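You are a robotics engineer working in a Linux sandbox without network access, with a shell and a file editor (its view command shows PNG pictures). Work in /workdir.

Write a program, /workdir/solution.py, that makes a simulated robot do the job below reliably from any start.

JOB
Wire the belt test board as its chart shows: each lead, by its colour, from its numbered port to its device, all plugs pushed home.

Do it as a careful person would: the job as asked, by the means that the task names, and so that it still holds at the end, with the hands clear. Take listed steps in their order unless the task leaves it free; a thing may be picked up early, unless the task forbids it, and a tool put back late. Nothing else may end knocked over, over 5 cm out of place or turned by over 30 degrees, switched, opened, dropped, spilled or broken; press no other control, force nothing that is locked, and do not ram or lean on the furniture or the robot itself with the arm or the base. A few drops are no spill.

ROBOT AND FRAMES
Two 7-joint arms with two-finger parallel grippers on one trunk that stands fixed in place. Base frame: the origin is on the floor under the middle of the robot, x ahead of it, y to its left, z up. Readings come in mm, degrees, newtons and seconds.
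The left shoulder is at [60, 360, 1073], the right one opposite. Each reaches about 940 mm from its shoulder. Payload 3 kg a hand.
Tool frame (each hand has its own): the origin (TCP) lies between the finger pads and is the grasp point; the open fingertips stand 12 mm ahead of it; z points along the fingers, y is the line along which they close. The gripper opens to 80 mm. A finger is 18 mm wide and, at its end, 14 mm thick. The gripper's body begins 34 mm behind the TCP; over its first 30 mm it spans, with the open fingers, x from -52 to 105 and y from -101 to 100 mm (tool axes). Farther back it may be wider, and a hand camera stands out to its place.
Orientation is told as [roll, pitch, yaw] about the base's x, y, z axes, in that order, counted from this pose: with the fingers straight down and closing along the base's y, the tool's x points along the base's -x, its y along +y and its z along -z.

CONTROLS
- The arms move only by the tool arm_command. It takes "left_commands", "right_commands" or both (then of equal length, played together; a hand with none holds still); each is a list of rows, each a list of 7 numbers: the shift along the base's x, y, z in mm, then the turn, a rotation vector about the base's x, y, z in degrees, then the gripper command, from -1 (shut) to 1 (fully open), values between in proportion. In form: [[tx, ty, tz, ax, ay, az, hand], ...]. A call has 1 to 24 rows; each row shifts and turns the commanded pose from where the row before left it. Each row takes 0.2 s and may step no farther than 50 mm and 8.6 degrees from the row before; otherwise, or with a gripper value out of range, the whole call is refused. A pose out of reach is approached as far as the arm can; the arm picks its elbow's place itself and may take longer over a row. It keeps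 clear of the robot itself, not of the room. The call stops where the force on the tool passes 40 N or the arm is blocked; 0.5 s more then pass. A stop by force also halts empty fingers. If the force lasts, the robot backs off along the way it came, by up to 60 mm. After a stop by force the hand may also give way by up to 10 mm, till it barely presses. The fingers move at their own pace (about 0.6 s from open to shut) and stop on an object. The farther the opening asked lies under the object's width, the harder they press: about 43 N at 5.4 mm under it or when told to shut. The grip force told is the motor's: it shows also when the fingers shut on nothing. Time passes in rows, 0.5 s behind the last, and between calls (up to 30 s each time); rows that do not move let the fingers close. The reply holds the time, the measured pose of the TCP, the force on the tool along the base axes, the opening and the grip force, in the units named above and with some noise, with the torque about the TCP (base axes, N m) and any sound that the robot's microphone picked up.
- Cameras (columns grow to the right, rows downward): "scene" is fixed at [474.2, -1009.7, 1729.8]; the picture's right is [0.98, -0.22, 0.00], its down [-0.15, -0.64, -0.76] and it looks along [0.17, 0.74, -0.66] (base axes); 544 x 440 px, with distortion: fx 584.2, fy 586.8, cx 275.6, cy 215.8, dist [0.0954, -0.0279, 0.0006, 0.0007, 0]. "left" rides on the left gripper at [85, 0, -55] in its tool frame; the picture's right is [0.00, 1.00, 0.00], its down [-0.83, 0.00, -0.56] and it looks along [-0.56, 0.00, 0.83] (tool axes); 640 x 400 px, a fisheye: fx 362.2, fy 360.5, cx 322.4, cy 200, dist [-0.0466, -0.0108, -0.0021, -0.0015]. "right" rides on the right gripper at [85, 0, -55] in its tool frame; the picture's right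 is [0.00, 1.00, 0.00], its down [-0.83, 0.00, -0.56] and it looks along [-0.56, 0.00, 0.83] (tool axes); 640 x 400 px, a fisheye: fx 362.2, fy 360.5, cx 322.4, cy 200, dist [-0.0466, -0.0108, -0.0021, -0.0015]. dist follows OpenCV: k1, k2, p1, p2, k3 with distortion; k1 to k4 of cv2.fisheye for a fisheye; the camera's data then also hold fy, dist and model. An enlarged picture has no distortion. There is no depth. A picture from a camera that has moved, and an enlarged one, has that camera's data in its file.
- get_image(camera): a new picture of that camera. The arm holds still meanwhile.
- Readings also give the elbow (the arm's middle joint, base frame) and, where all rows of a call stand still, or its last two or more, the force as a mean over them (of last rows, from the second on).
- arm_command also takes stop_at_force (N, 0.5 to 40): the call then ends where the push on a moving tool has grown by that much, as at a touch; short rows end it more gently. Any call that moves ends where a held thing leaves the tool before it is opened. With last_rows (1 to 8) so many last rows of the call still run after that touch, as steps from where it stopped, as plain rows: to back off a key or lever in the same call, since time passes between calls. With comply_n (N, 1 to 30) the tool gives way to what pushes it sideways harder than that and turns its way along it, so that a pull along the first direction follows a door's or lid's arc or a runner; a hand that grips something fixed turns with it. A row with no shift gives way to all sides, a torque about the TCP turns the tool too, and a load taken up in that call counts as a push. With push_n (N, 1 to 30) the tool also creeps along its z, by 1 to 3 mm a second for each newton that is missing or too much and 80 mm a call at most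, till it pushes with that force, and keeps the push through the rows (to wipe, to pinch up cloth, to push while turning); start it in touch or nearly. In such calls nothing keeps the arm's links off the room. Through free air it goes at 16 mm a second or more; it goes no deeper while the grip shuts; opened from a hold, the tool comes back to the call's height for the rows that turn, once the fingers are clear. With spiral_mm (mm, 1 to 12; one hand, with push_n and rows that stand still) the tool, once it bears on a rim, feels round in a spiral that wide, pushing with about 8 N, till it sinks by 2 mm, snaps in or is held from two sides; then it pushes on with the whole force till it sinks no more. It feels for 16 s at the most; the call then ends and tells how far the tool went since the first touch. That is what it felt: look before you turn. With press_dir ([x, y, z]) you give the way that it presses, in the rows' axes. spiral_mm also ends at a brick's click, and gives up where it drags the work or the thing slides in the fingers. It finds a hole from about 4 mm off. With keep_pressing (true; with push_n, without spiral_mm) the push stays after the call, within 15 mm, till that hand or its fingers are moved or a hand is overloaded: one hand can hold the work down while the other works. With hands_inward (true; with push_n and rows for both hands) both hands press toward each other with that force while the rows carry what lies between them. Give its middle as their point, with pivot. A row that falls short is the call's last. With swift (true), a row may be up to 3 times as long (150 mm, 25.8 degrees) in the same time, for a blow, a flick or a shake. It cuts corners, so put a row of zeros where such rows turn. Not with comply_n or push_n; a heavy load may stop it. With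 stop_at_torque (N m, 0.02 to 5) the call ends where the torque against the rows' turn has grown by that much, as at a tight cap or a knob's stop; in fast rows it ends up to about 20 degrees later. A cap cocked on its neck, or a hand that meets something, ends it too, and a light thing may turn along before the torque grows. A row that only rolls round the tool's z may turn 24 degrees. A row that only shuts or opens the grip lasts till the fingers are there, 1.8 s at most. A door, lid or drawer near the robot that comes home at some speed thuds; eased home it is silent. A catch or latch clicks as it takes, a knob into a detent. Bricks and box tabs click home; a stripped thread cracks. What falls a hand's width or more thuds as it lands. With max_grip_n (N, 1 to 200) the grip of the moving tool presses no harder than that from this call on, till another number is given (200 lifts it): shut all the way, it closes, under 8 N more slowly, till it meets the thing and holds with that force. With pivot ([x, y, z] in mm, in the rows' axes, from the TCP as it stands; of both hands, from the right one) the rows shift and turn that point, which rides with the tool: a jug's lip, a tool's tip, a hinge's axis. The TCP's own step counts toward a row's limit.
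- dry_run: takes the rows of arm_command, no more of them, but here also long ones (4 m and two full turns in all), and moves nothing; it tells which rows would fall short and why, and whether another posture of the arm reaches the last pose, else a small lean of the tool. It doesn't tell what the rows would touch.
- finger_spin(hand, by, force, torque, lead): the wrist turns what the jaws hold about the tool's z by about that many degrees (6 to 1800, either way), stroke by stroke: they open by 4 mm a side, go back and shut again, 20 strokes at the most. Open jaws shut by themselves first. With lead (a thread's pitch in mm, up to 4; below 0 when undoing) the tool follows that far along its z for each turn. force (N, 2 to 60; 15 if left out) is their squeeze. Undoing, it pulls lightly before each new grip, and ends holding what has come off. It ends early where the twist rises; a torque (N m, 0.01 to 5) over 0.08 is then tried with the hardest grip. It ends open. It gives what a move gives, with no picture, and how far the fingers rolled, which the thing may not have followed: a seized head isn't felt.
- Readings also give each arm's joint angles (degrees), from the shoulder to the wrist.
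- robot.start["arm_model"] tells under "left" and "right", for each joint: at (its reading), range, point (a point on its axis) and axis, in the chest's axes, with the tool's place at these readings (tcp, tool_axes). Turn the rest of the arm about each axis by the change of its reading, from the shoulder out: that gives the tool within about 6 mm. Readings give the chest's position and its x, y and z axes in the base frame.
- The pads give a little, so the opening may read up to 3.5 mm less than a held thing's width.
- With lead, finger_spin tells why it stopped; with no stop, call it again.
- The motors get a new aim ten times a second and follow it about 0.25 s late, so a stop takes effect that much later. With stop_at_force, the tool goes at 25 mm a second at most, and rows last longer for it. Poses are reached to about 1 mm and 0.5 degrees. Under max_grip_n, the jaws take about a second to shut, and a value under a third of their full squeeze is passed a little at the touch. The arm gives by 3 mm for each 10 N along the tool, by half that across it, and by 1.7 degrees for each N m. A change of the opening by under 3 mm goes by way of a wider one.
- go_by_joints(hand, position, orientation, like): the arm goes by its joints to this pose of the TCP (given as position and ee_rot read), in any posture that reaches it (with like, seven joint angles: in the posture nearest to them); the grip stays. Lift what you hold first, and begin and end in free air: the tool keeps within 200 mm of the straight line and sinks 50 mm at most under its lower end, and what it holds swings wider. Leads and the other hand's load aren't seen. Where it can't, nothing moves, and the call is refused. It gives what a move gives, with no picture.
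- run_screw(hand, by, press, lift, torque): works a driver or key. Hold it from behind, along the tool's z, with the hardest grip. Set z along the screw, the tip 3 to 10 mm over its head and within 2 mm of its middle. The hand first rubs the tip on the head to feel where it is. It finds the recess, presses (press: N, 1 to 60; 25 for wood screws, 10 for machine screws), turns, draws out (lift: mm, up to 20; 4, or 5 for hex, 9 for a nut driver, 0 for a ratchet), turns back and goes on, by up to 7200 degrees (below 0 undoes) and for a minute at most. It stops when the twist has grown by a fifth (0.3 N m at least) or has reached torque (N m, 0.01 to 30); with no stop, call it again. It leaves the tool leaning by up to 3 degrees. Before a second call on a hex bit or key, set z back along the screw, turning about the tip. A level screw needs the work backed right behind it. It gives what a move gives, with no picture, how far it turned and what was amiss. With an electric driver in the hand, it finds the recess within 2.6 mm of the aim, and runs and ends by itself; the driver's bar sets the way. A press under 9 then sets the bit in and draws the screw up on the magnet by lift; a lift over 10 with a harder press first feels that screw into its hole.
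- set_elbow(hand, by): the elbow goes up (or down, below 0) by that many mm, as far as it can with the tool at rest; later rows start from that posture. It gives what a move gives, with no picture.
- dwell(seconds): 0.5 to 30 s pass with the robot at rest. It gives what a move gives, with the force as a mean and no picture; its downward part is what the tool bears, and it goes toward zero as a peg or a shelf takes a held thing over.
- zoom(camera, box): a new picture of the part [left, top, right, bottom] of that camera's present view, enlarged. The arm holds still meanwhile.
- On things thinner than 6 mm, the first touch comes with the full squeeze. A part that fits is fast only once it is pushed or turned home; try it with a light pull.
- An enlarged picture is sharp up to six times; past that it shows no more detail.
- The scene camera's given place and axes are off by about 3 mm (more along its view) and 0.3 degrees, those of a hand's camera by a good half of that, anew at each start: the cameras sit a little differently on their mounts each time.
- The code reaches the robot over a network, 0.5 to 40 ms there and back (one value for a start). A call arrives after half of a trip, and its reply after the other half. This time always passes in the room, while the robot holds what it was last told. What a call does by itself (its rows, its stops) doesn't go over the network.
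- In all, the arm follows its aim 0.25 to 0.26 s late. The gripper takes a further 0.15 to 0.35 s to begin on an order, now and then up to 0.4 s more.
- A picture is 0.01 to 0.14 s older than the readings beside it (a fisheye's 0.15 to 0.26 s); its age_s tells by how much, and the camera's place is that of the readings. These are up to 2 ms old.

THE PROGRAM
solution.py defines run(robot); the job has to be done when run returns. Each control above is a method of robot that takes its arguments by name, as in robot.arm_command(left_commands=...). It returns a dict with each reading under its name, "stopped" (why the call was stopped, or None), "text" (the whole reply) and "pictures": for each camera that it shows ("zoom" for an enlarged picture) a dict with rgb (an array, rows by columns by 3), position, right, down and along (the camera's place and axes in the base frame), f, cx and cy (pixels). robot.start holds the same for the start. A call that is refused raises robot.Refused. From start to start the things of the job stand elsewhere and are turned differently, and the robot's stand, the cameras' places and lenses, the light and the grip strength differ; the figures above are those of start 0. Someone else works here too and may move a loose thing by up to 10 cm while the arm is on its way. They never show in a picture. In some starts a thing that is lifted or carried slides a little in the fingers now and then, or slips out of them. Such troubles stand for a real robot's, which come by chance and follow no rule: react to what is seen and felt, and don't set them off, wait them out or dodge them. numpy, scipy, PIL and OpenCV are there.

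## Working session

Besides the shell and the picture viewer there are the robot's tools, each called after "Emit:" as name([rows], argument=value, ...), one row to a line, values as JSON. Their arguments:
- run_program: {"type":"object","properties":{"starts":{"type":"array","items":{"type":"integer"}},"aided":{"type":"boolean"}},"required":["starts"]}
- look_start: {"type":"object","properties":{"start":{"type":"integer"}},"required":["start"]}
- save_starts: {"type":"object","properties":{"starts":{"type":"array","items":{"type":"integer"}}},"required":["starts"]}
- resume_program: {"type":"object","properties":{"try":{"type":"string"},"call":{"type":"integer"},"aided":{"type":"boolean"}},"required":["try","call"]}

Start 0 reads:
t: 0.0
left_position: [508.4, 212.6, 1044.9]
left_ee_rot: [0.0, 0.1, -0.1]
left_force: [-0.3, -0.1, 0.7]
left_torque: [0.0, -0.01, 0.0]
left_finger_gap: 80.0
left_grip_force: 0.0
left_joint angles: [12.4, -11.2, 5.7, 135.2, 1.3, 56.0, 17.1]
left_elbow: [77.6, 347.4, 1400.5]
right_position: [460.1, -244.1, 1057.9]
right_ee_rot: [0.0, 0.0, 0.0]
right_force: [0.3, -0.1, 0.1]
right_torque: [-0.01, -0.01, 0.01]
right_finger_gap: 79.9
right_grip_force: 0.0
right_joint angles: [8.5, -22.1, 7.3, 143.7, 3.2, 58.3, 13.6]
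right_elbow: [17.0, -358.1, 1397.8]
chest position: [0.1, -0.2, 1073.0]
chest axes: [[1.0, 0.0, 0.0], [0.0, 1.0, 0.0], [0.0, 0.0, 1.0]]
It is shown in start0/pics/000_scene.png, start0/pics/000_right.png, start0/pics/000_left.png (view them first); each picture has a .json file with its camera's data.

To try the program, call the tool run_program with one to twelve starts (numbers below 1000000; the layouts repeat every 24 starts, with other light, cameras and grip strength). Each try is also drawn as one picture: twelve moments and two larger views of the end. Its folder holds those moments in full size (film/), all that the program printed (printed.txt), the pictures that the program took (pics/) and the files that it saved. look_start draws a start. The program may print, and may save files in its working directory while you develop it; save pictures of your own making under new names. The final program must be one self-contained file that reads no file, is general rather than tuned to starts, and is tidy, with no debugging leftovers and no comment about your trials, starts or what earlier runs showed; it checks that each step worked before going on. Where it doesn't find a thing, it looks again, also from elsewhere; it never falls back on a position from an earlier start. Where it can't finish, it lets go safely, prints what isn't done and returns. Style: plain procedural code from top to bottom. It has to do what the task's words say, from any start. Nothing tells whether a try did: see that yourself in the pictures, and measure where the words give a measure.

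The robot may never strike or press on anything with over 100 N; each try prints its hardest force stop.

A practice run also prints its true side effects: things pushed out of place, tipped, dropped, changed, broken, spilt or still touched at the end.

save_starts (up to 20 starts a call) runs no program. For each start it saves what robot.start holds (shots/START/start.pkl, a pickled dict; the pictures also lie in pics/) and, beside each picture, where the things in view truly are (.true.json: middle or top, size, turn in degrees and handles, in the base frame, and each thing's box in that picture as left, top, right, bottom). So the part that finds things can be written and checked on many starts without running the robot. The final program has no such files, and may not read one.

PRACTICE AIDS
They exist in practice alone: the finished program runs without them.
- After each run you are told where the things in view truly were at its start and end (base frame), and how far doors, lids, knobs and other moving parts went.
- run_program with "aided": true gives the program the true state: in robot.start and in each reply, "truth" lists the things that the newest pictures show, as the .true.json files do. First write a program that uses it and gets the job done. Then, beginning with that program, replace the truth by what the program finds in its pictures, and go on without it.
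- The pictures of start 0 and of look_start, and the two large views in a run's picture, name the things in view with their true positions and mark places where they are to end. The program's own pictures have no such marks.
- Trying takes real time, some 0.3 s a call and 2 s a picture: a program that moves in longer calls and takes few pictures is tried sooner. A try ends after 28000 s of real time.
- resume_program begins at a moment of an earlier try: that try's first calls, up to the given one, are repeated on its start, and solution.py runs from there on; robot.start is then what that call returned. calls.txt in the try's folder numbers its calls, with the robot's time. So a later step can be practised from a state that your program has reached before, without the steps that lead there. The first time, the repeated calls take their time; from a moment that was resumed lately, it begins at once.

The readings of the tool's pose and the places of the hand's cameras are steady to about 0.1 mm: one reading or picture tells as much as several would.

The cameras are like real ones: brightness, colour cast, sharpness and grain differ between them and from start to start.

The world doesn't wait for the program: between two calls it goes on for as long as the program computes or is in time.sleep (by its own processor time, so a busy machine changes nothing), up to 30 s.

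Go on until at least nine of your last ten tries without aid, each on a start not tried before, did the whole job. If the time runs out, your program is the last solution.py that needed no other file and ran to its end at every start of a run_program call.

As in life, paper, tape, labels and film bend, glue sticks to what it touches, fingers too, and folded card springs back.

```bash
cd /workdir; ls -laR . | head -50; cat start0/pics/*.json; nproc; python3 --version
```

```text
.:
total 16
drwxr-xr-x  4 agent agent 4096 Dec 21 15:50 .
drwxr-xr-x 22 root  root  4096 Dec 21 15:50 ..
drwxr-xr-x  2 agent agent 4096 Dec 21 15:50 pics
drwxr-xr-x  3 agent agent 4096 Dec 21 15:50 start0

./pics:
total 8
drwxr-xr-x 2 agent agent 4096 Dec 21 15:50 .
drwxr-xr-x 4 agent agent 4096 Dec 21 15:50 ..

./start0:
total 12
drwxr-xr-x 3 agent agent 4096 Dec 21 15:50 .
drwxr-xr-x 4 agent agent 4096 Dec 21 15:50 ..
drwxr-xr-x 2 agent agent 4096 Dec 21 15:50 pics

./start0/pics:
total 960
drwxr-xr-x 2 agent agent   4096 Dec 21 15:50 .
drwxr-xr-x 3 agent agent   4096 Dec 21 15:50 ..
-rw-r--r-- 1 agent agent    271 Jan  1  1970 000_left.json
-rw-r--r-- 1 agent agent 309595 Jan  1  1970 000_left.png
-rw-r--r-- 1 agent agent    271 Jan  1  1970 000_right.json
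-rw-r--r-- 1 agent agent 317844 Jan  1  1970 000_right.png
-rw-r--r-- 1 agent agent    275 Jan  1  1970 000_scene.json
-rw-r--r-- 1 agent agent 330065 Jan  1  1970 000_scene.png
{"position": [423.0, 214.4, 1099.7], "right": [-0.0007, 1.0, 0.001], "down": [0.8277, 0.0001, 0.5611], "along": [0.5611, 0.0012, -0.8277], "f": 362.2, "cx": 322.4, "cy": 200.0, "fy": 360.5, "dist": [-0.0466, -0.0108, -0.0021, -0.0015], "model": "fisheye", "age_s": 0.222}{"position": [375.1, -243.6, 1112.5], "right": [-0.0025, 1.0, 0.0004], "down": [0.8274, 0.002, 0.5617], "along": [0.5617, 0.0017, -0.8274], "f": 362.2, "cx": 322.4, "cy": 200.0, "fy": 360.5, "dist": [-0.0466, -0.0108, -0.0021, -0.0015], "model": "fisheye", "age_s": 0.22}{"position": [474.2, -1009.7, 1729.8], "right": [0.9751, -0.2216, 0.0], "down": [-0.1452, -0.639, -0.7554], "along": [0.1674, 0.7366, -0.6553], "f": 584.2, "cx": 275.6, "cy": 215.8, "fy": 586.8, "dist": [0.0954, -0.0279, 0.0006, 0.0007, 0], "model": "radial", "age_s": 0.106}2
Python 3.13.15
```

View /workdir/start0/pics/000_scene.png

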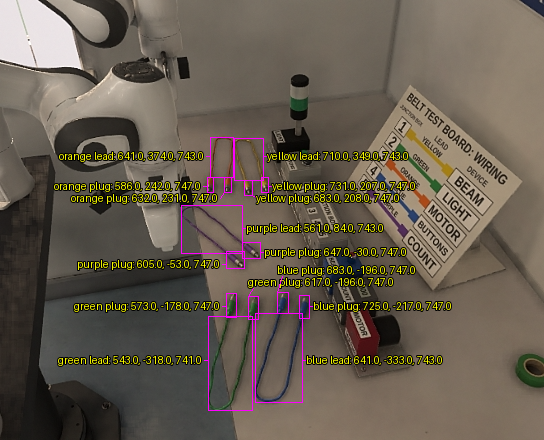

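View /workdir/start0/pics/000_left.png

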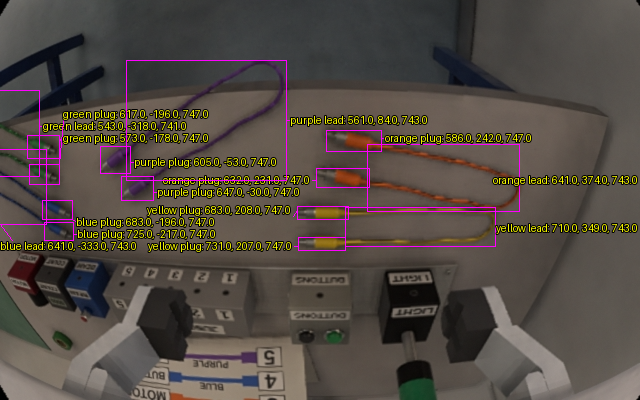

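View /workdir/start0/pics/000_right.png

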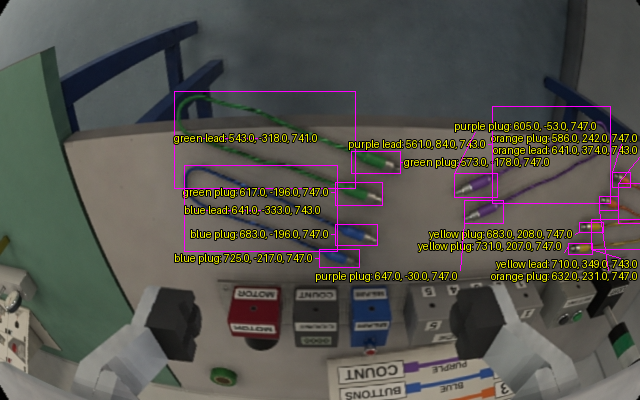

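Emit:
save_starts(starts=[0,1,2,3,4,5,6,7,8,9,10,11])

```text
shots/0: start.pkl, pics/000_scene.true.json, pics/000_right.true.json, pics/000_left.true.json
shots/1: start.pkl, pics/000_scene.true.json, pics/000_right.true.json, pics/000_left.true.json
shots/2: start.pkl, pics/000_scene.true.json, pics/000_right.true.json, pics/000_left.true.json
shots/3: start.pkl, pics/000_scene.true.json, pics/000_right.true.json, pics/000_left.true.json
shots/4: start.pkl, pics/000_scene.true.json, pics/000_right.true.json, pics/000_left.true.json
shots/5: start.pkl, pics/000_scene.true.json, pics/000_right.true.json, pics/000_left.true.json
shots/6: start.pkl, pics/000_scene.true.json, pics/000_right.true.json, pics/000_left.true.json
shots/7: start.pkl, pics/000_scene.true.json, pics/000_right.true.json, pics/000_left.true.json
shots/8: start.pkl, pics/000_scene.true.json, pics/000_right.true.json, pics/000_left.true.json
shots/9: start.pkl, pics/000_scene.true.json, pics/000_right.true.json, pics/000_left.true.json
shots/10: start.pkl, pics/000_scene.true.json, pics/000_right.true.json, pics/000_left.true.json
shots/11: start.pkl, pics/000_scene.true.json, pics/000_right.true.json, pics/000_left.true.json
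```

```bash
cd /workdir; ls -R shots/0; cat shots/0/pics/000_scene.true.json; echo; python3 -c "
import pickle
d=pickle.load(open('shots/0/start.pkl','rb'))
for k,v in d.items():
    if k!='pictures': print(k,':',v)
for k,v in d['pictures'].items():
    print(k,{a:(b if a!='rgb' else b.shape) for a,b in v.items()})
"; python3 -c "import cv2,scipy,numpy;print(cv2.__version__,scipy.__version__,numpy.__version__)"; pip list 2>/dev/null; fc-list | head
```

```text
shots/0:
pics
start.pkl

shots/0/pics:
000_left.json
000_left.png
000_left.true.json
000_right.json
000_right.png
000_right.true.json
000_scene.json
000_scene.png
000_scene.true.json
{"time_s": 0.0, "things": [{"name": "yellow lead", "centre": [710.0, 349.0, 743.0], "corners": [[729.0, 439.0, 742.0], [694.0, 443.0, 742.0], [684.0, 242.0, 747.0], [732.0, 241.0, 747.0]], "top_z": 747.0, "box": [234, 138, 263, 180]}, {"name": "yellow plug", "centre": [683.0, 208.0, 747.0], "size": [15.0, 15.0, 51.0], "yaw": -1.0, "tilt": 90, "foot_top_z": [740.0, 755.0], "box": [244, 180, 252, 195]}, {"name": "yellow plug", "centre": [731.0, 207.0, 747.0], "size": [15.0, 15.0, 51.0], "yaw": 178.0, "tilt": 90, "foot_top_z": [740.0, 755.0], "box": [261, 177, 268, 192]}, {"name": "green lead", "centre": [543.0, -318.0, 741.0], "corners": [[560.0, -209.0, 747.0], [495.0, -401.0, 733.0], [524.0, -411.0, 741.0], [605.0, -227.0, 747.0]], "top_z": 747.0, "box": [208, 316, 252, 410]}, {"name": "green plug", "centre": [573.0, -178.0, 747.0], "size": [15.0, 15.0, 51.0], "yaw": -23.0, "tilt": 90, "foot_top_z": [739.0, 756.0], "box": [226, 293, 236, 317]}, {"name": "green plug", "centre": [617.0, -196.0, 747.0], "size": [15.0, 15.0, 51.0], "yaw": -23.0, "tilt": 90, "foot_top_z": [739.0, 756.0], "box": [248, 296, 258, 319]}, {"name": "orange lead",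 "centre": [641.0, 374.0, 743.0], "corners": [[643.0, 469.0, 742.0], [593.0, 274.0, 747.0], [640.0, 263.0, 747.0], [677.0, 458.0, 742.0]], "top_z": 747.0, "box": [210, 137, 233, 177]}, {"name": "orange plug", "centre": [586.0, 242.0, 747.0], "size": [15.0, 15.0, 51.0], "yaw": -12.0, "tilt": 90, "foot_top_z": [740.0, 755.0], "box": [207, 177, 213, 192]}, {"name": "orange plug", "centre": [632.0, 231.0, 747.0], "size": [15.0, 15.0, 51.0], "yaw": 167.0, "tilt": 90, "foot_top_z": [740.0, 755.0], "box": [224, 177, 231, 192]}, {"name": "blue lead", "centre": [641.0, -333.0, 743.0], "corners": [[668.0, -226.0, 747.0], [581.0, -403.0, 742.0], [620.0, -419.0, 742.0], [711.0, -247.0, 747.0]], "top_z": 747.0, "box": [255, 313, 302, 402]}, {"name": "blue plug", "centre": [683.0, -196.0, 747.0], "size": [15.0, 15.0, 51.0], "yaw": 153.0, "tilt": 90, "foot_top_z": [740.0, 755.0], "box": [277, 292, 288, 313]}, {"name": "blue plug", "centre": [725.0, -217.0, 747.0], "size": [15.0, 15.0, 51.0], "yaw": 152.0, "tilt": 90, "foot_top_z": [740.0, 755.0], "box": [299, 295, 309, 318]}, {"name": "purple lead", "centre": [561.0, 84.0, 743.0], "corners": [[533.0, 171.0, 742.0], [501.0, 157.0, 738.0], [589.0, -23.0, 747.0], [631.0, -1.0, 747.0]], "top_z": 747.0, "box": [181, 205, 242, 253]}, {"name": "purple plug", "centre": [605.0, -53.0, 747.0], "size": [15.0, 15.0, 51.0], "yaw": -152.0, "tilt": 90, "foot_top_z": [739.0, 756.0], "box": [226, 251, 244, 268]}, {"name": "purple plug", "centre": [647.0, -30.0, 747.0], "size": [15.0, 15.0, 51.0], "yaw": -152.0, "tilt": 90, "foot_top_z": [739.0, 756.0], "box": [242, 242, 260, 258]}]}
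stopped : None
text : t: 0.0
left_position: [508.4, 212.6, 1044.9]
left_ee_rot: [0.0, 0.1, -0.1]
left_force: [-0.3, -0.1, 0.7]
left_torque: [0.0, -0.01, 0.0]
left_finger_gap: 80.0
left_grip_force: 0.0
left_joint angles: [12.4, -11.2, 5.7, 135.2, 1.3, 56.0, 17.1]
left_elbow: [77.6, 347.4, 1400.5]
right_position: [460.1, -244.1, 1057.9]
right_ee_rot: [0.0, 0.0, 0.0]
right_force: [0.3, -0.1, 0.1]
right_torque: [-0.01, -0.01, 0.01]
right_finger_gap: 79.9
right_grip_force: 0.0
right_joint angles: [8.5, -22.1, 7.3, 143.7, 3.2, 58.3, 13.6]
right_elbow: [17.0, -358.1, 1397.8]
chest position: [0.1, -0.2, 1073.0]
chest axes: [[1.0, 0.0, 0.0], [0.0, 1.0, 0.0], [0.0, 0.0, 1.0]]
t : 0.0
left_position : [508.4, 212.6, 1044.9]
left_ee_rot : [0.0, 0.1, -0.1]
left_force : [-0.3, -0.1, 0.7]
left_torque : [0.0, -0.01, 0.0]
left_finger_gap : 80.0
left_grip_force : 0.0
left_joint angles : [12.4, -11.2, 5.7, 135.2, 1.3, 56.0, 17.1]
left_elbow : [77.6, 347.4, 1400.5]
right_position : [460.1, -244.1, 1057.9]
right_ee_rot : [0.0, 0.0, 0.0]
right_force : [0.3, -0.1, 0.1]
right_torque : [-0.01, -0.01, 0.01]
right_finger_gap : 79.9
right_grip_force : 0.0
right_joint angles : [8.5, -22.1, 7.3, 143.7, 3.2, 58.3, 13.6]
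right_elbow : [17.0, -358.1, 1397.8]
chest position : [0.1, -0.2, 1073.0]
chest axes : [[1.0, 0.0, 0.0], [0.0, 1.0, 0.0], [0.0, 0.0, 1.0]]
arm_model : {'left': {'at': [12.38, -11.17, 5.66, 135.22, 1.33, 55.97, 17.09], 'range': [[-164.0, 164.0], [-99.0, 99.0], [-164.0, 164.0], [6.0, 174.0], [-164.0, 164.0], [-33.0, 179.0], [-209.0, 119.0]], 'point': [[60.0, 360.0, 0.0], [60.0, 360.0, 0.0], [0.2, 373.1, 310.0], [77.2, 347.9, 325.9], [424.6, 238.5, 178.9], [424.6, 238.5, 178.9], [508.5, 212.5, 71.8]], 'axis': [[0.0, 0.0, -1.0], [0.2144, 0.9768, 0.0], [0.1891, -0.0415, -0.9811], [0.3078, 0.9513, 0.0191], [-0.7911, 0.2447, 0.5606], [0.2955, 0.9554, -0.0001], [0.0011, -0.0002, 1.0]], 'slides': [False, False, False, False, False, False, False], 'tcp': [508.4, 212.5, -28.2], 'tool_axes': [[-1.0, 0.0016, 0.0011], [0.0016, 1.0, 0.0002], [-0.0011, 0.0002, -1.0]]}, 'right': {'at': [8.52, -22.1, 7.27, 143.65, 3.21, 58.34, 13.58], 'range': [[-164.0, 164.0], [-99.0, 99.0], [-164.0, 164.0], [6.0, 174.0], [-164.0, 164.0], [-33.0, 179.0], [-209.0, 119.0]], 'point': [[60.0, -360.0, 0.0], [60.0, -360.0, 0.0], [-57.6, -377.6, 292.8], [15.8, -356.1, 323.6], [374.5, -264.7, 192.1], [374.5, -264.7, 192.1], [460.0, -244.0, 85.1]], 'axis': [[0.0, 0.0, 1.0], [-0.1482, 0.989, 0.0], [-0.3721, -0.0558, 0.9265], [-0.263, 0.9636, -0.0476], [0.8273, 0.1998, -0.525], [-0.2348, 0.9721, 0.0], [-0.0001, 0.0, -1.0]], 'slides': [False, False, False, False, False, False, False], 'tcp': [460.0, -244.0, -14.9], 'tool_axes': [[-1.0, 0.0, 0.0001], [0.0, 1.0, 0.0], [-0.0001, 0.0, -1.0]]}}
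scene {'position': array([  474.2, -1009.7,  1729.8]), 'right': array([ 0.9751, -0.2216,  0.    ]), 'down': array([-0.1452, -0.639 , -0.7554]), 'along': array([ 0.1674,  0.7366, -0.6553]), 'f': 584.2, 'cx': 275.6, 'cy': 215.8, 'fy': 586.8, 'dist': array([ 0.0954, -0.0279,  0.0006,  0.0007,  0.    ]), 'model': 'radial', 'age_s': 0.106, 'rgb': (440, 544, 3)}
right {'position': array([ 375.1, -243.6, 1112.5]), 'right': array([-2.5e-03,  1.0e+00,  4.0e-04]), 'down': array([0.8274, 0.002 , 0.5617]), 'along': array([ 0.5617,  0.0017, -0.8274]), 'f': 362.2, 'cx': 322.4, 'cy': 200.0, 'fy': 360.5, 'dist': array([-0.0466, -0.0108, -0.0021, -0.0015]), 'model': 'fisheye', 'age_s': 0.22, 'rgb': (400, 640, 3)}
left {'position': array([ 423. ,  214.4, 1099.7]), 'right': array([-7.e-04,  1.e+00,  1.e-03]), 'down': array([8.277e-01, 1.000e-04, 5.611e-01]), 'along': array([ 0.5611,  0.0012, -0.8277]), 'f': 362.2, 'cx': 322.4, 'cy': 200.0, 'fy': 360.5, 'dist': array([-0.0466, -0.0108, -0.0021, -0.0015]), 'model': 'fisheye', 'age_s': 0.222, 'rgb': (400, 640, 3)}
4.12.0 1.16.1 2.3.5bash: fc-list: command not found
```

Emit:
save_starts(starts=[12,13,14,15,16,17,18,19,20,21,22,23])

```text
shots/12: start.pkl, pics/000_scene.true.json, pics/000_right.true.json, pics/000_left.true.json
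shots/13: start.pkl, pics/000_scene.true.json, pics/000_right.true.json, pics/000_left.true.json
shots/14: start.pkl, pics/000_scene.true.json, pics/000_right.true.json, pics/000_left.true.json
shots/15: start.pkl, pics/000_scene.true.json, pics/000_right.true.json, pics/000_left.true.json
shots/16: start.pkl, pics/000_scene.true.json, pics/000_right.true.json, pics/000_left.true.json
shots/17: start.pkl, pics/000_scene.true.json, pics/000_right.true.json, pics/000_left.true.json
shots/18: start.pkl, pics/000_scene.true.json, pics/000_right.true.json, pics/000_left.true.json
shots/19: start.pkl, pics/000_scene.true.json, pics/000_right.true.json, pics/000_left.true.json
shots/20: start.pkl, pics/000_scene.true.json, pics/000_right.true.json, pics/000_left.true.json
shots/21: start.pkl, pics/000_scene.true.json, pics/000_right.true.json, pics/000_left.true.json
shots/22: start.pkl, pics/000_scene.true.json, pics/000_right.true.json, pics/000_left.true.json
shots/23: start.pkl, pics/000_scene.true.json, pics/000_right.true.json, pics/000_left.true.json
```

```bash
cd /workdir; mkdir -p v; cat > mont.py <<'E'
import pickle,cv2,numpy as np,sys
def load(s): return pickle.load(open(f'shots/{s}/start.pkl','rb'))
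for g in range(4):
    ims=[load(s)['pictures']['scene']['rgb'] for s in range(g*6,g*6+6)]
    m=np.vstack([np.hstack(ims[:3]),np.hstack(ims[3:])])
    cv2.imwrite(f'v/scene{g}.png',m[...,::-1])
E
python3 mont.py
```

```text
(no output)
```

View /workdir/v/scene0.png

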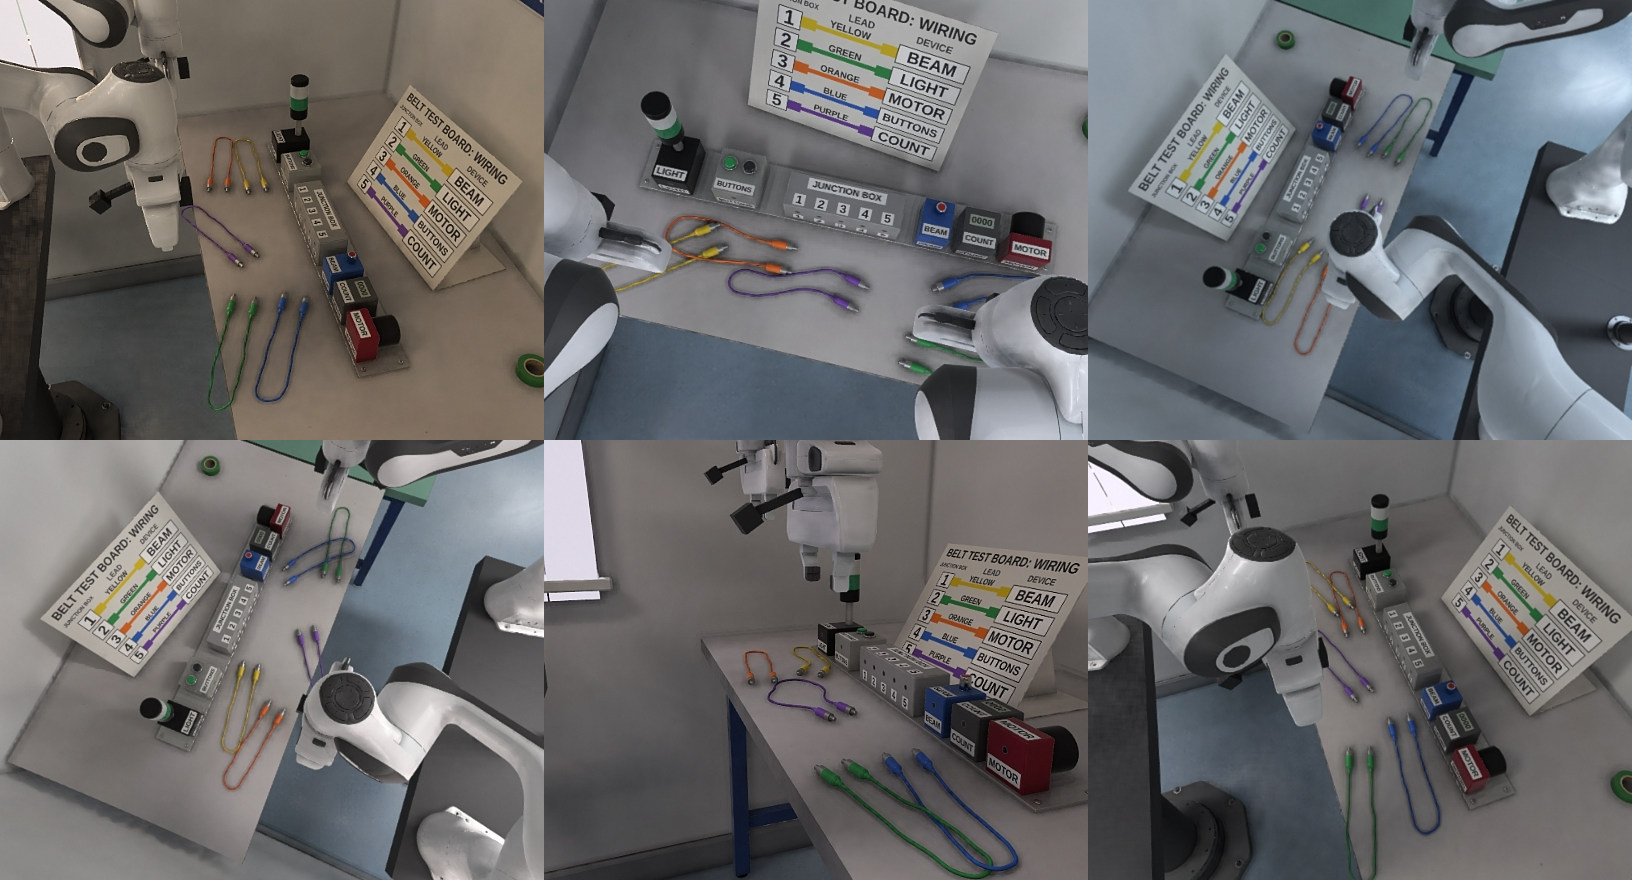

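View /workdir/v/scene1.png

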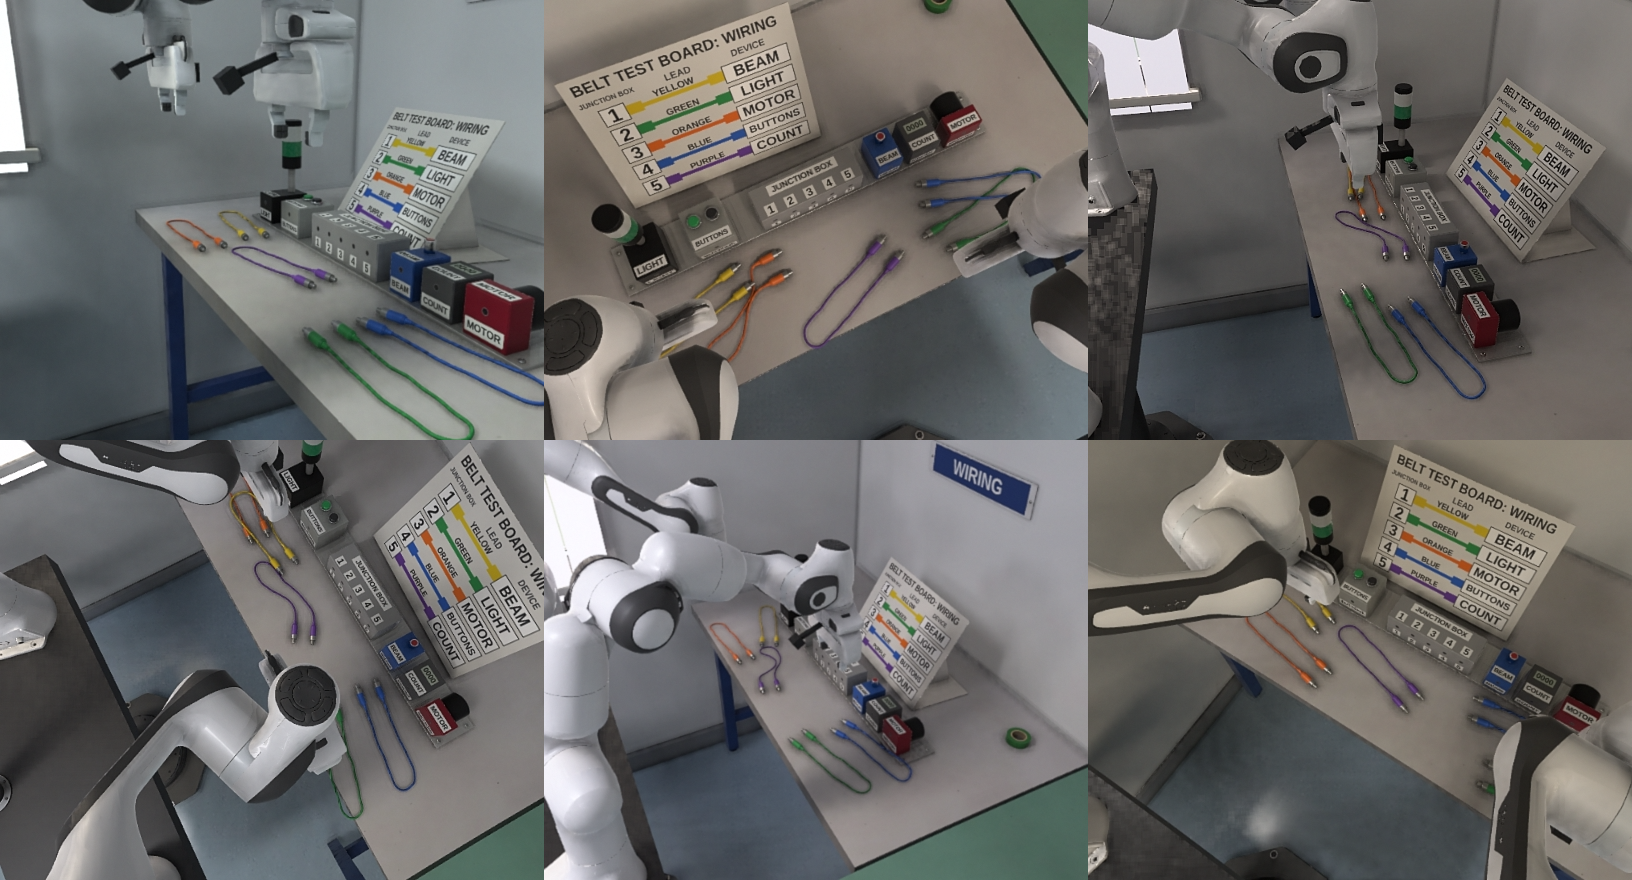

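View /workdir/v/scene2.png

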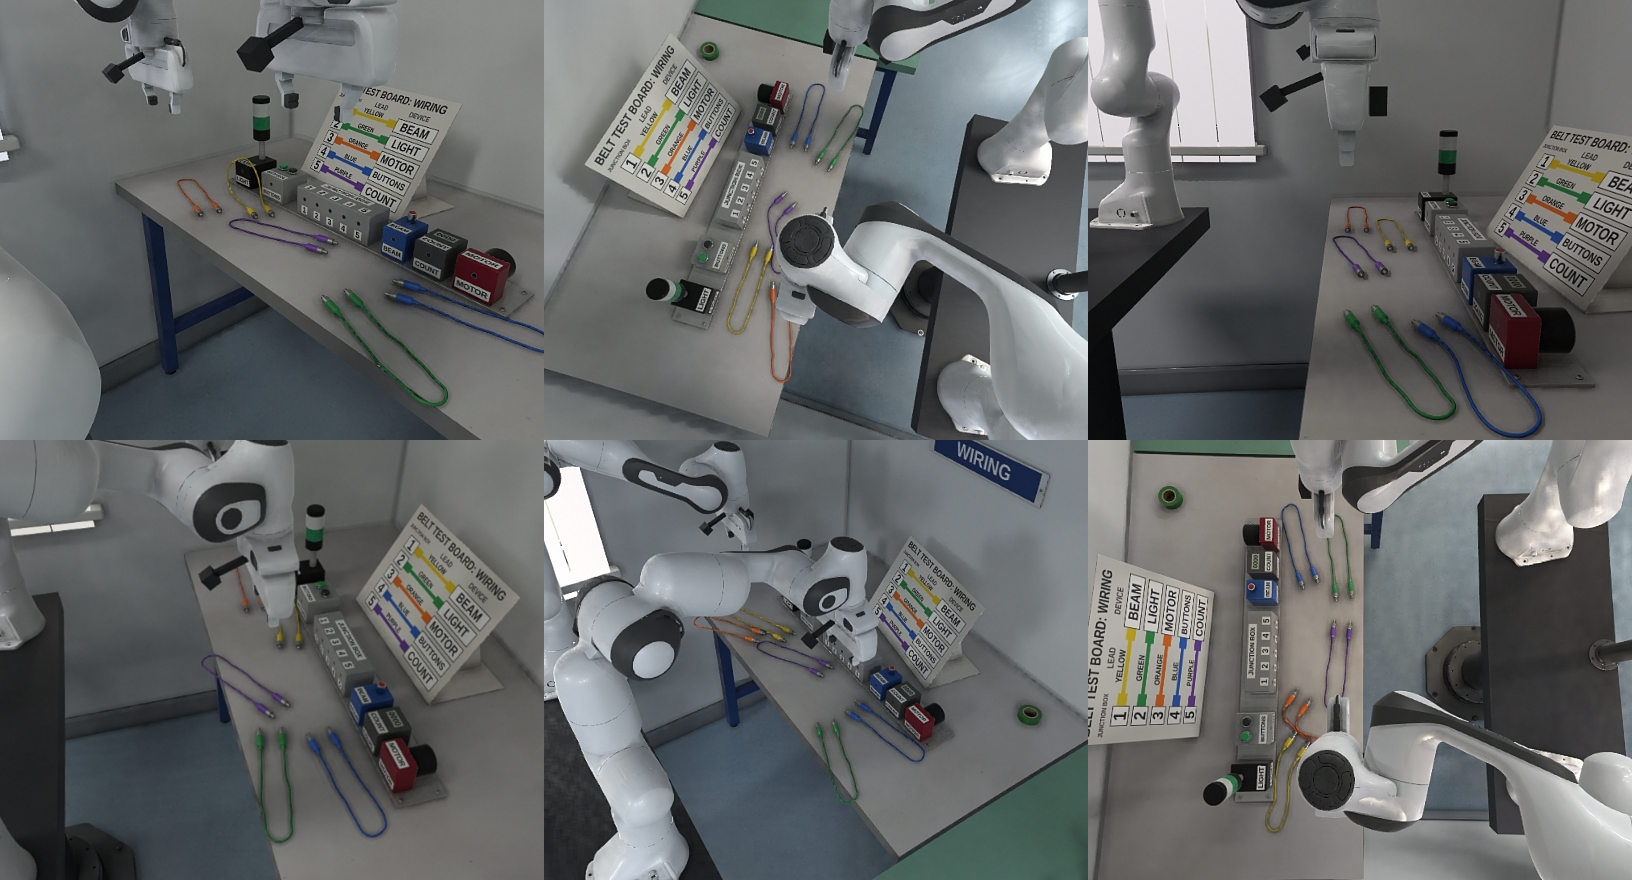

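View /workdir/v/scene3.png

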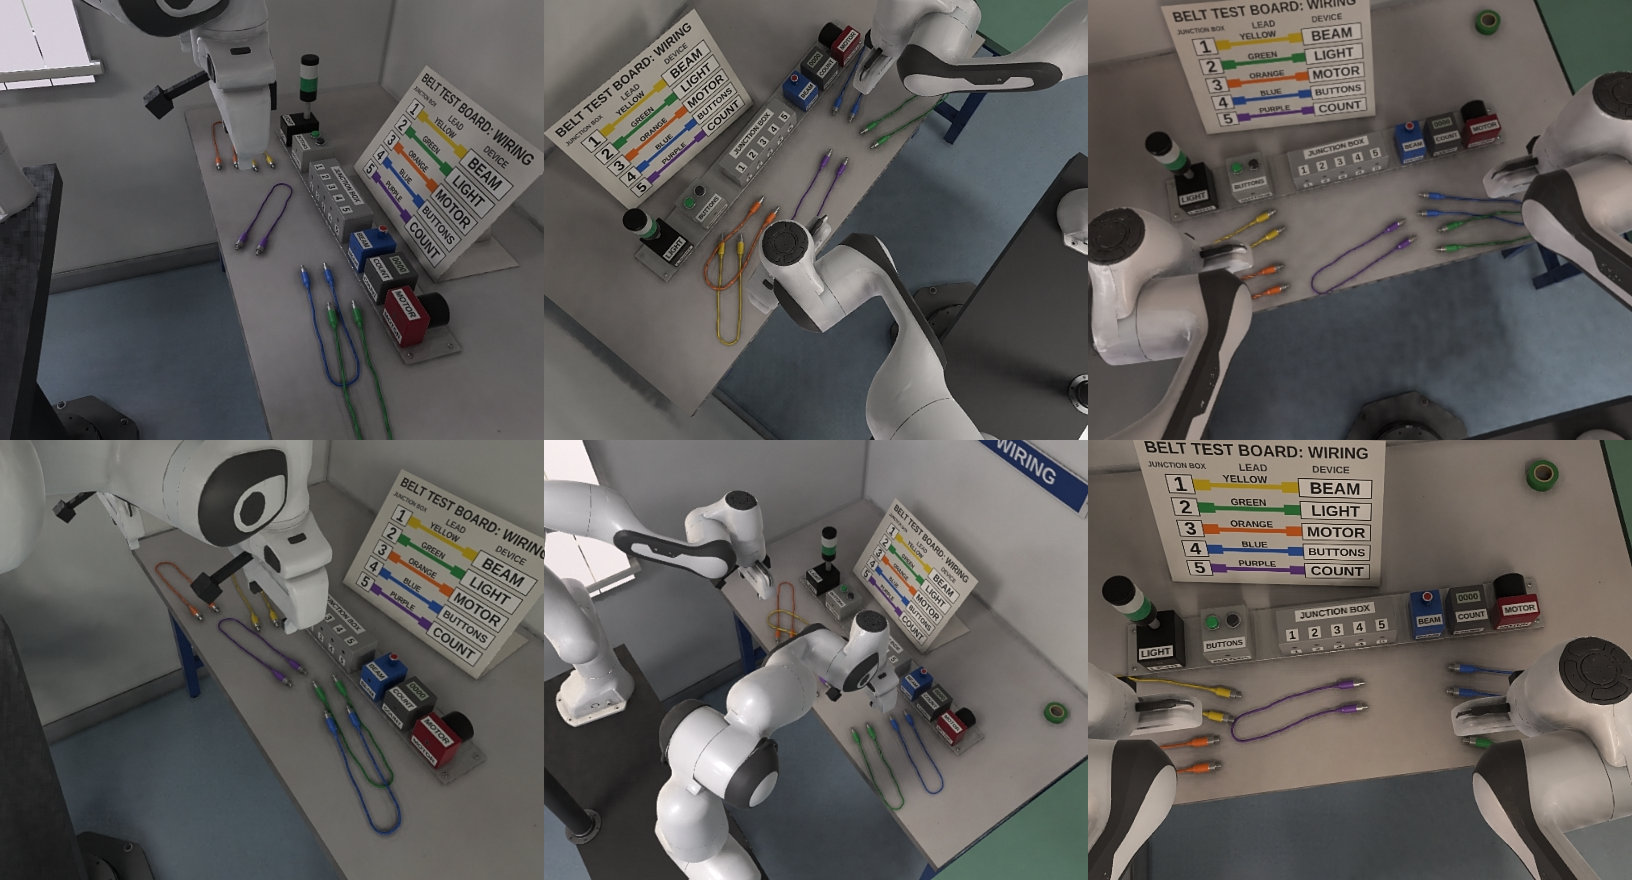

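```bash
cd /workdir; cat > lay.py <<'E'
import pickle,json,numpy as np,glob
for s in range(24):
    th={}
    for c in ['scene','left','right']:
        for t in json.load(open(f'shots/{s}/pics/000_{c}.true.json'))['things']:
            th[(t['name'],tuple(t['centre']))]=t
    d=pickle.load(open(f'shots/{s}/start.pkl','rb'))
    print(s,set(n for n,_ in th if 'plug' not in n and 'lead' not in n), d['left_position'],d['right_position'],d['chest position'])
    print('   ',' '.join(f"{n[0]}({c[0]:.0f},{c[1]:.0f},{c[2]:.0f},{t['yaw']:.0f},{t['tilt']})" for (n,c),t in sorted(th.items()) if 'plug' in n))
E
python3 lay.py
```

```text
0 set() [508.4, 212.6, 1044.9] [460.1, -244.1, 1057.9] [0.1, -0.2, 1073.0]
    b(683,-196,747,153,90) b(725,-217,747,152,90) g(573,-178,747,-23,90) g(617,-196,747,-23,90) o(586,242,747,-12,90) o(632,231,747,167,90) p(605,-53,747,-152,90) p(647,-30,747,-152,90) y(683,208,747,-1,90) y(731,207,747,178,90)
1 set() [580.0, 284.8, 1110.4] [582.0, -228.5, 1049.8] [0.2, 0.0, 1072.9]
    b(679,-243,747,-146,90) b(719,-217,747,-149,90) g(559,-183,747,19,90) g(607,-187,747,-4,90) o(678,97,747,0,90) o(726,96,747,180,90) p(641,-44,747,-14,90) p(687,-56,747,165,90) y(687,225,747,35,90) y(726,252,747,-146,90)
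2 set() [562.4, 139.6, 1035.2] [599.0, -360.7, 1087.9] [-0.1, 0.1, 1073.3]
    b(676,-249,747,165,90) b(722,-261,747,164,90) g(583,-254,747,0,90) g(630,-261,747,-8,90) o(609,153,747,1,90) o(657,153,747,0,90) p(585,-83,747,0,90) p(632,-83,747,179,90) y(698,130,747,-22,90) y(742,112,747,157,90)
3 set() [493.4, 220.1, 1073.6] [644.1, -270.6, 1100.1] [-0.1, -0.0, 1073.1]
    b(707,-183,747,146,90) b(732,-232,747,154,90) g(570,-258,747,-167,90) g(619,-257,747,-170,90) o(578,223,747,-9,90) o(625,215,747,170,90) p(572,-52,747,-146,90) p(611,-24,747,-143,90) y(691,128,747,9,90) y(738,135,747,-172,90)
4 set() [614.0, 206.6, 1077.8] [570.2, -259.3, 1013.1] [-0.0, -0.1, 1073.1]
    b(673,-250,747,175,90) b(721,-251,747,175,90) g(576,-253,747,15,90) g(618,-248,747,15,90) o(573,184,747,-9,90) o(620,176,747,170,90) p(649,-53,747,18,90) p(695,-39,747,-163,90) y(691,206,747,-37,90) y(729,177,747,142,90)
5 set() [484.4, 297.0, 1029.1] [507.6, -159.2, 1062.9] [0.0, 0.1, 1073.1]
    b(696,-135,747,172,90) b(743,-142,747,171,90) g(579,-175,747,-18,90) g(625,-190,747,-18,90) o(684,181,747,174,90) o(731,176,747,174,90) p(635,-22,747,17,90) p(681,-9,747,-164,90) y(674,259,747,19,90) y(723,273,748,-96,89)
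6 set() [541.6, 183.3, 1028.1] [587.3, -240.1, 1018.9] [0.1, 0.0, 1073.1]
    b(684,-291,747,-163,90) b(729,-276,747,-163,90) g(592,-287,747,26,90) g(640,-285,747,3,90) o(577,159,747,3,90) o(625,161,747,-178,90) p(678,-108,747,12,90) p(724,-98,747,-169,90) y(688,190,747,-6,90) y(735,184,747,173,90)
7 set() [625.7, 273.6, 1032.2] [531.5, -245.8, 1084.3] [0.0, -0.1, 1073.0]
    b(688,-278,748,166,90) b(731,-292,747,-19,90) g(586,-282,747,-3,90) g(635,-251,747,8,90) o(683,70,747,2,90) o(731,72,747,-178,90) p(614,-155,747,23,90) p(658,-136,747,-158,90) y(692,148,748,53,91) y(738,158,747,-168,90)
8 set() [596.9, 308.2, 1072.9] [590.4, -218.7, 1070.7] [-0.1, -0.1, 1073.1]
    b(668,-256,747,-165,90) b(715,-243,747,-166,90) g(581,-188,747,18,90) g(629,-180,747,10,90) o(689,102,747,177,90) o(736,99,747,176,90) p(701,-62,747,-12,90) p(747,-72,747,168,90) y(678,207,747,-10,90) y(706,209,747,-19,90)
9 set() [648.9, 219.2, 1044.6] [504.2, -196.5, 1039.7] [-0.1, -0.1, 1072.9]
    b(690,-217,747,171,90) b(737,-225,747,170,90) g(576,-211,747,-16,90) g(622,-225,747,-16,90) o(650,289,747,-7,90) o(698,283,747,172,90) p(625,-4,747,-33,90) p(665,-30,747,146,90) y(674,174,747,7,90) y(721,180,747,-173,90)
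10 set() [528.4, 277.4, 1035.2] [656.1, -213.4, 1040.1] [0.2, 0.1, 1073.0]
    b(690,-186,747,-155,90) b(733,-166,747,25,90) g(569,-169,747,40,90) g(615,-155,747,17,90) o(563,254,747,5,90) o(611,258,747,-176,90) p(578,86,747,-11,90) p(624,76,747,168,90) y(669,309,747,156,90) y(713,290,747,157,90)
11 set() [618.7, 176.5, 1074.6] [585.6, -367.4, 1055.1] [-0.2, -0.0, 1073.1]
    b(701,-231,747,-170,90) b(748,-222,747,-170,90) g(582,-314,747,32,90) g(629,-307,747,10,90) o(575,144,747,-11,90) o(621,134,747,168,90) p(639,-66,747,-17,90) p(685,-80,747,162,90) y(696,218,747,-22,90) y(741,200,747,158,90)
12 set() [515.3, 228.2, 1034.7] [484.0, -242.1, 1117.5] [-0.1, -0.1, 1073.0]
    b(686,-267,747,-160,90) b(731,-250,747,-161,90) g(577,-201,747,122,90) g(623,-214,747,-14,90) o(603,273,747,-15,90) o(649,260,747,163,90) p(694,-51,747,17,90) p(740,-37,747,-164,90) y(698,176,747,164,90) y(736,158,747,159,90)
13 set() [526.9, 216.9, 1095.5] [588.6, -283.0, 1078.5] [0.1, -0.0, 1073.1]
    b(677,-225,747,-179,90) b(725,-223,747,-180,90) g(578,-177,747,-12,90) g(624,-188,747,-13,90) o(592,243,747,20,90) o(637,258,747,-162,90) p(662,0,747,-29,90) p(704,-23,747,150,90) y(682,157,747,-1,90) y(729,156,747,179,90)
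14 set() [584.5, 194.7, 1101.5] [584.2, -286.6, 1017.3] [0.0, -0.0, 1073.1]
    b(697,-277,747,-151,90) b(739,-254,747,-152,90) g(588,-242,747,27,90) g(633,-226,747,20,90) o(585,239,747,0,90) o(633,238,747,178,90) p(606,-50,747,15,90) p(652,-38,747,-166,90) y(680,97,747,4,90) y(727,99,747,-177,90)
15 set() [576.1, 276.4, 1092.8] [585.6, -184.5, 1101.9] [0.2, 0.1, 1072.8]
    b(676,-219,747,-173,90) b(723,-213,747,-174,90) g(572,-177,747,-8,90) g(619,-186,747,-11,90) o(651,286,747,-5,90) o(698,281,747,173,90) p(605,-107,747,-151,90) p(647,-83,747,-151,90) y(700,117,747,-17,90) y(745,103,747,162,90)
16 set() [615.2, 271.3, 1076.8] [599.4, -312.8, 1091.6] [-0.1, -0.0, 1073.1]
    b(685,-249,747,-164,90) b(731,-235,747,-164,90) g(576,-245,747,-20,90) g(621,-261,747,-20,90) o(597,195,748,-150,91) o(635,220,747,-151,90) p(693,-51,747,20,90) p(738,-35,747,-160,90) y(677,154,747,-162,90) y(722,171,747,-160,90)
17 set() [575.5, 230.3, 1091.3] [613.1, -310.9, 1027.4] [-0.0, -0.0, 1073.0]
    b(677,-239,747,-157,90) b(721,-220,747,-158,90) g(568,-192,747,31,90) g(616,-186,747,8,90) o(697,150,747,-33,90) o(737,123,747,146,90) p(573,-71,747,-5,90) p(620,-76,747,174,90) y(699,272,747,-34,90) y(738,244,747,145,90)
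18 set() [525.0, 283.0, 1115.6] [545.7, -132.2, 1115.7] [-0.1, -0.0, 1073.1]
    b(679,-78,747,172,90) b(727,-84,747,171,90) g(696,-182,747,169,90) g(743,-191,747,169,90) o(582,366,747,-5,90) o(629,361,747,174,90) p(575,53,747,-35,90) p(614,25,747,144,90) y(674,333,747,3,90) y(721,335,747,-178,90)
19 set() [520.0, 217.9, 1048.5] [630.9, -236.9, 1055.6] [-0.0, 0.1, 1072.9]
    b(686,-224,747,-164,90) b(731,-211,747,-165,90) g(584,-199,747,-17,90) g(629,-214,747,-18,90) o(681,120,747,2,90) o(729,121,747,-179,90) p(619,-92,747,10,90) p(666,-84,747,-171,90) y(697,227,747,39,90) y(735,257,747,-143,90)
20 set() [574.1, 288.7, 1017.5] [578.1, -301.7, 1056.8] [0.1, 0.0, 1073.0]
    b(651,-175,747,-13,90) b(693,-191,747,-20,90) g(560,-192,747,171,90) g(607,-210,748,-166,89) o(565,202,747,4,90) o(613,205,747,-177,90) p(597,-109,747,18,90) p(643,-95,747,-163,90) y(695,182,747,17,90) y(741,196,747,-164,90)
21 set() [461.3, 247.5, 1019.5] [552.1, -176.9, 1115.5] [-0.2, 0.0, 1073.0]
    b(677,-193,747,-15,90) b(724,-206,747,-14,90) g(702,-116,747,170,90) g(749,-124,747,-9,90) o(573,235,747,6,90) o(621,240,747,-175,90) p(652,-52,747,14,90) p(699,-41,747,-167,90) y(685,131,747,-14,90) y(731,119,747,166,90)
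22 set() [492.4, 183.6, 1105.2] [573.6, -208.3, 1019.0] [-0.1, 0.1, 1073.0]
    b(697,-224,747,166,90) b(744,-235,747,165,90) g(578,-194,747,-13,90) g(625,-206,747,-13,90) o(581,231,747,-33,90) o(621,204,747,146,90) p(563,-2,747,3,90) p(611,0,747,-178,90) y(694,109,747,28,90) y(735,131,747,-152,90)
23 set() [622.8, 241.8, 1027.6] [566.4, -290.4, 1031.4] [-0.1, -0.0, 1073.0]
    b(670,-272,747,168,90) b(717,-282,747,167,90) g(572,-287,747,161,90) g(619,-299,747,-14,90) o(589,218,747,1,90) o(636,218,747,180,90) p(664,-66,747,0,90) p(711,-66,747,180,90) y(678,188,747,-20,90) y(722,172,747,159,90)
```

```bash
cd /workdir; cat > solution.py <<'E'
import numpy as np, pickle, os, sys, time
from scipy.spatial.transform import Rotation as Rot
def run(robot):
    print(os.getcwd(), os.listdir('.'), sys.version, [m for m in dir(robot) if not m.startswith('_')])
    import PIL; from PIL import features; print(PIL.__version__, features.check('freetype2'))
    s=robot.start
    print(s.get('truth'))
    log=[]
    def move(hand,p,cur,grip=1):
        d=np.array(p)-np.array(cur[hand+'_position'])
        n=max(1,int(np.ceil(np.linalg.norm(d)/40)))
        r=robot.arm_command(**{hand+'_commands':[[*(d/n),0,0,0,grip]]*n})
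        print(r['text'], list(r['pictures']))
        return r
    r=move('left',[600,200,900],s)
    r=move('right',[600,-200,900],r)
    for h in ['left','right']:
        g=robot.get_image(camera=h); log.append(g); print(g['text'])
        for box in ([0,200,320,400],[320,200,640,400],[160,100,480,300]):
            g=robot.zoom(camera=h,box=box); log.append(g); print(g['text'], {k:(v if k!='rgb' else v.shape) for k,v in g['pictures']['zoom'].items()})
    g=robot.zoom(camera='scene',box=[200,270,400,420]); log.append(g)
    g=robot.zoom(camera='scene',box=[260,280,330,330]); log.append(g)
    print(robot.dry_run(left_commands=[[170,-200,-110,0,0,0,1]])['text'])
    pickle.dump(log,open('log.pkl','wb'))
E
```

```text
(no output)
```

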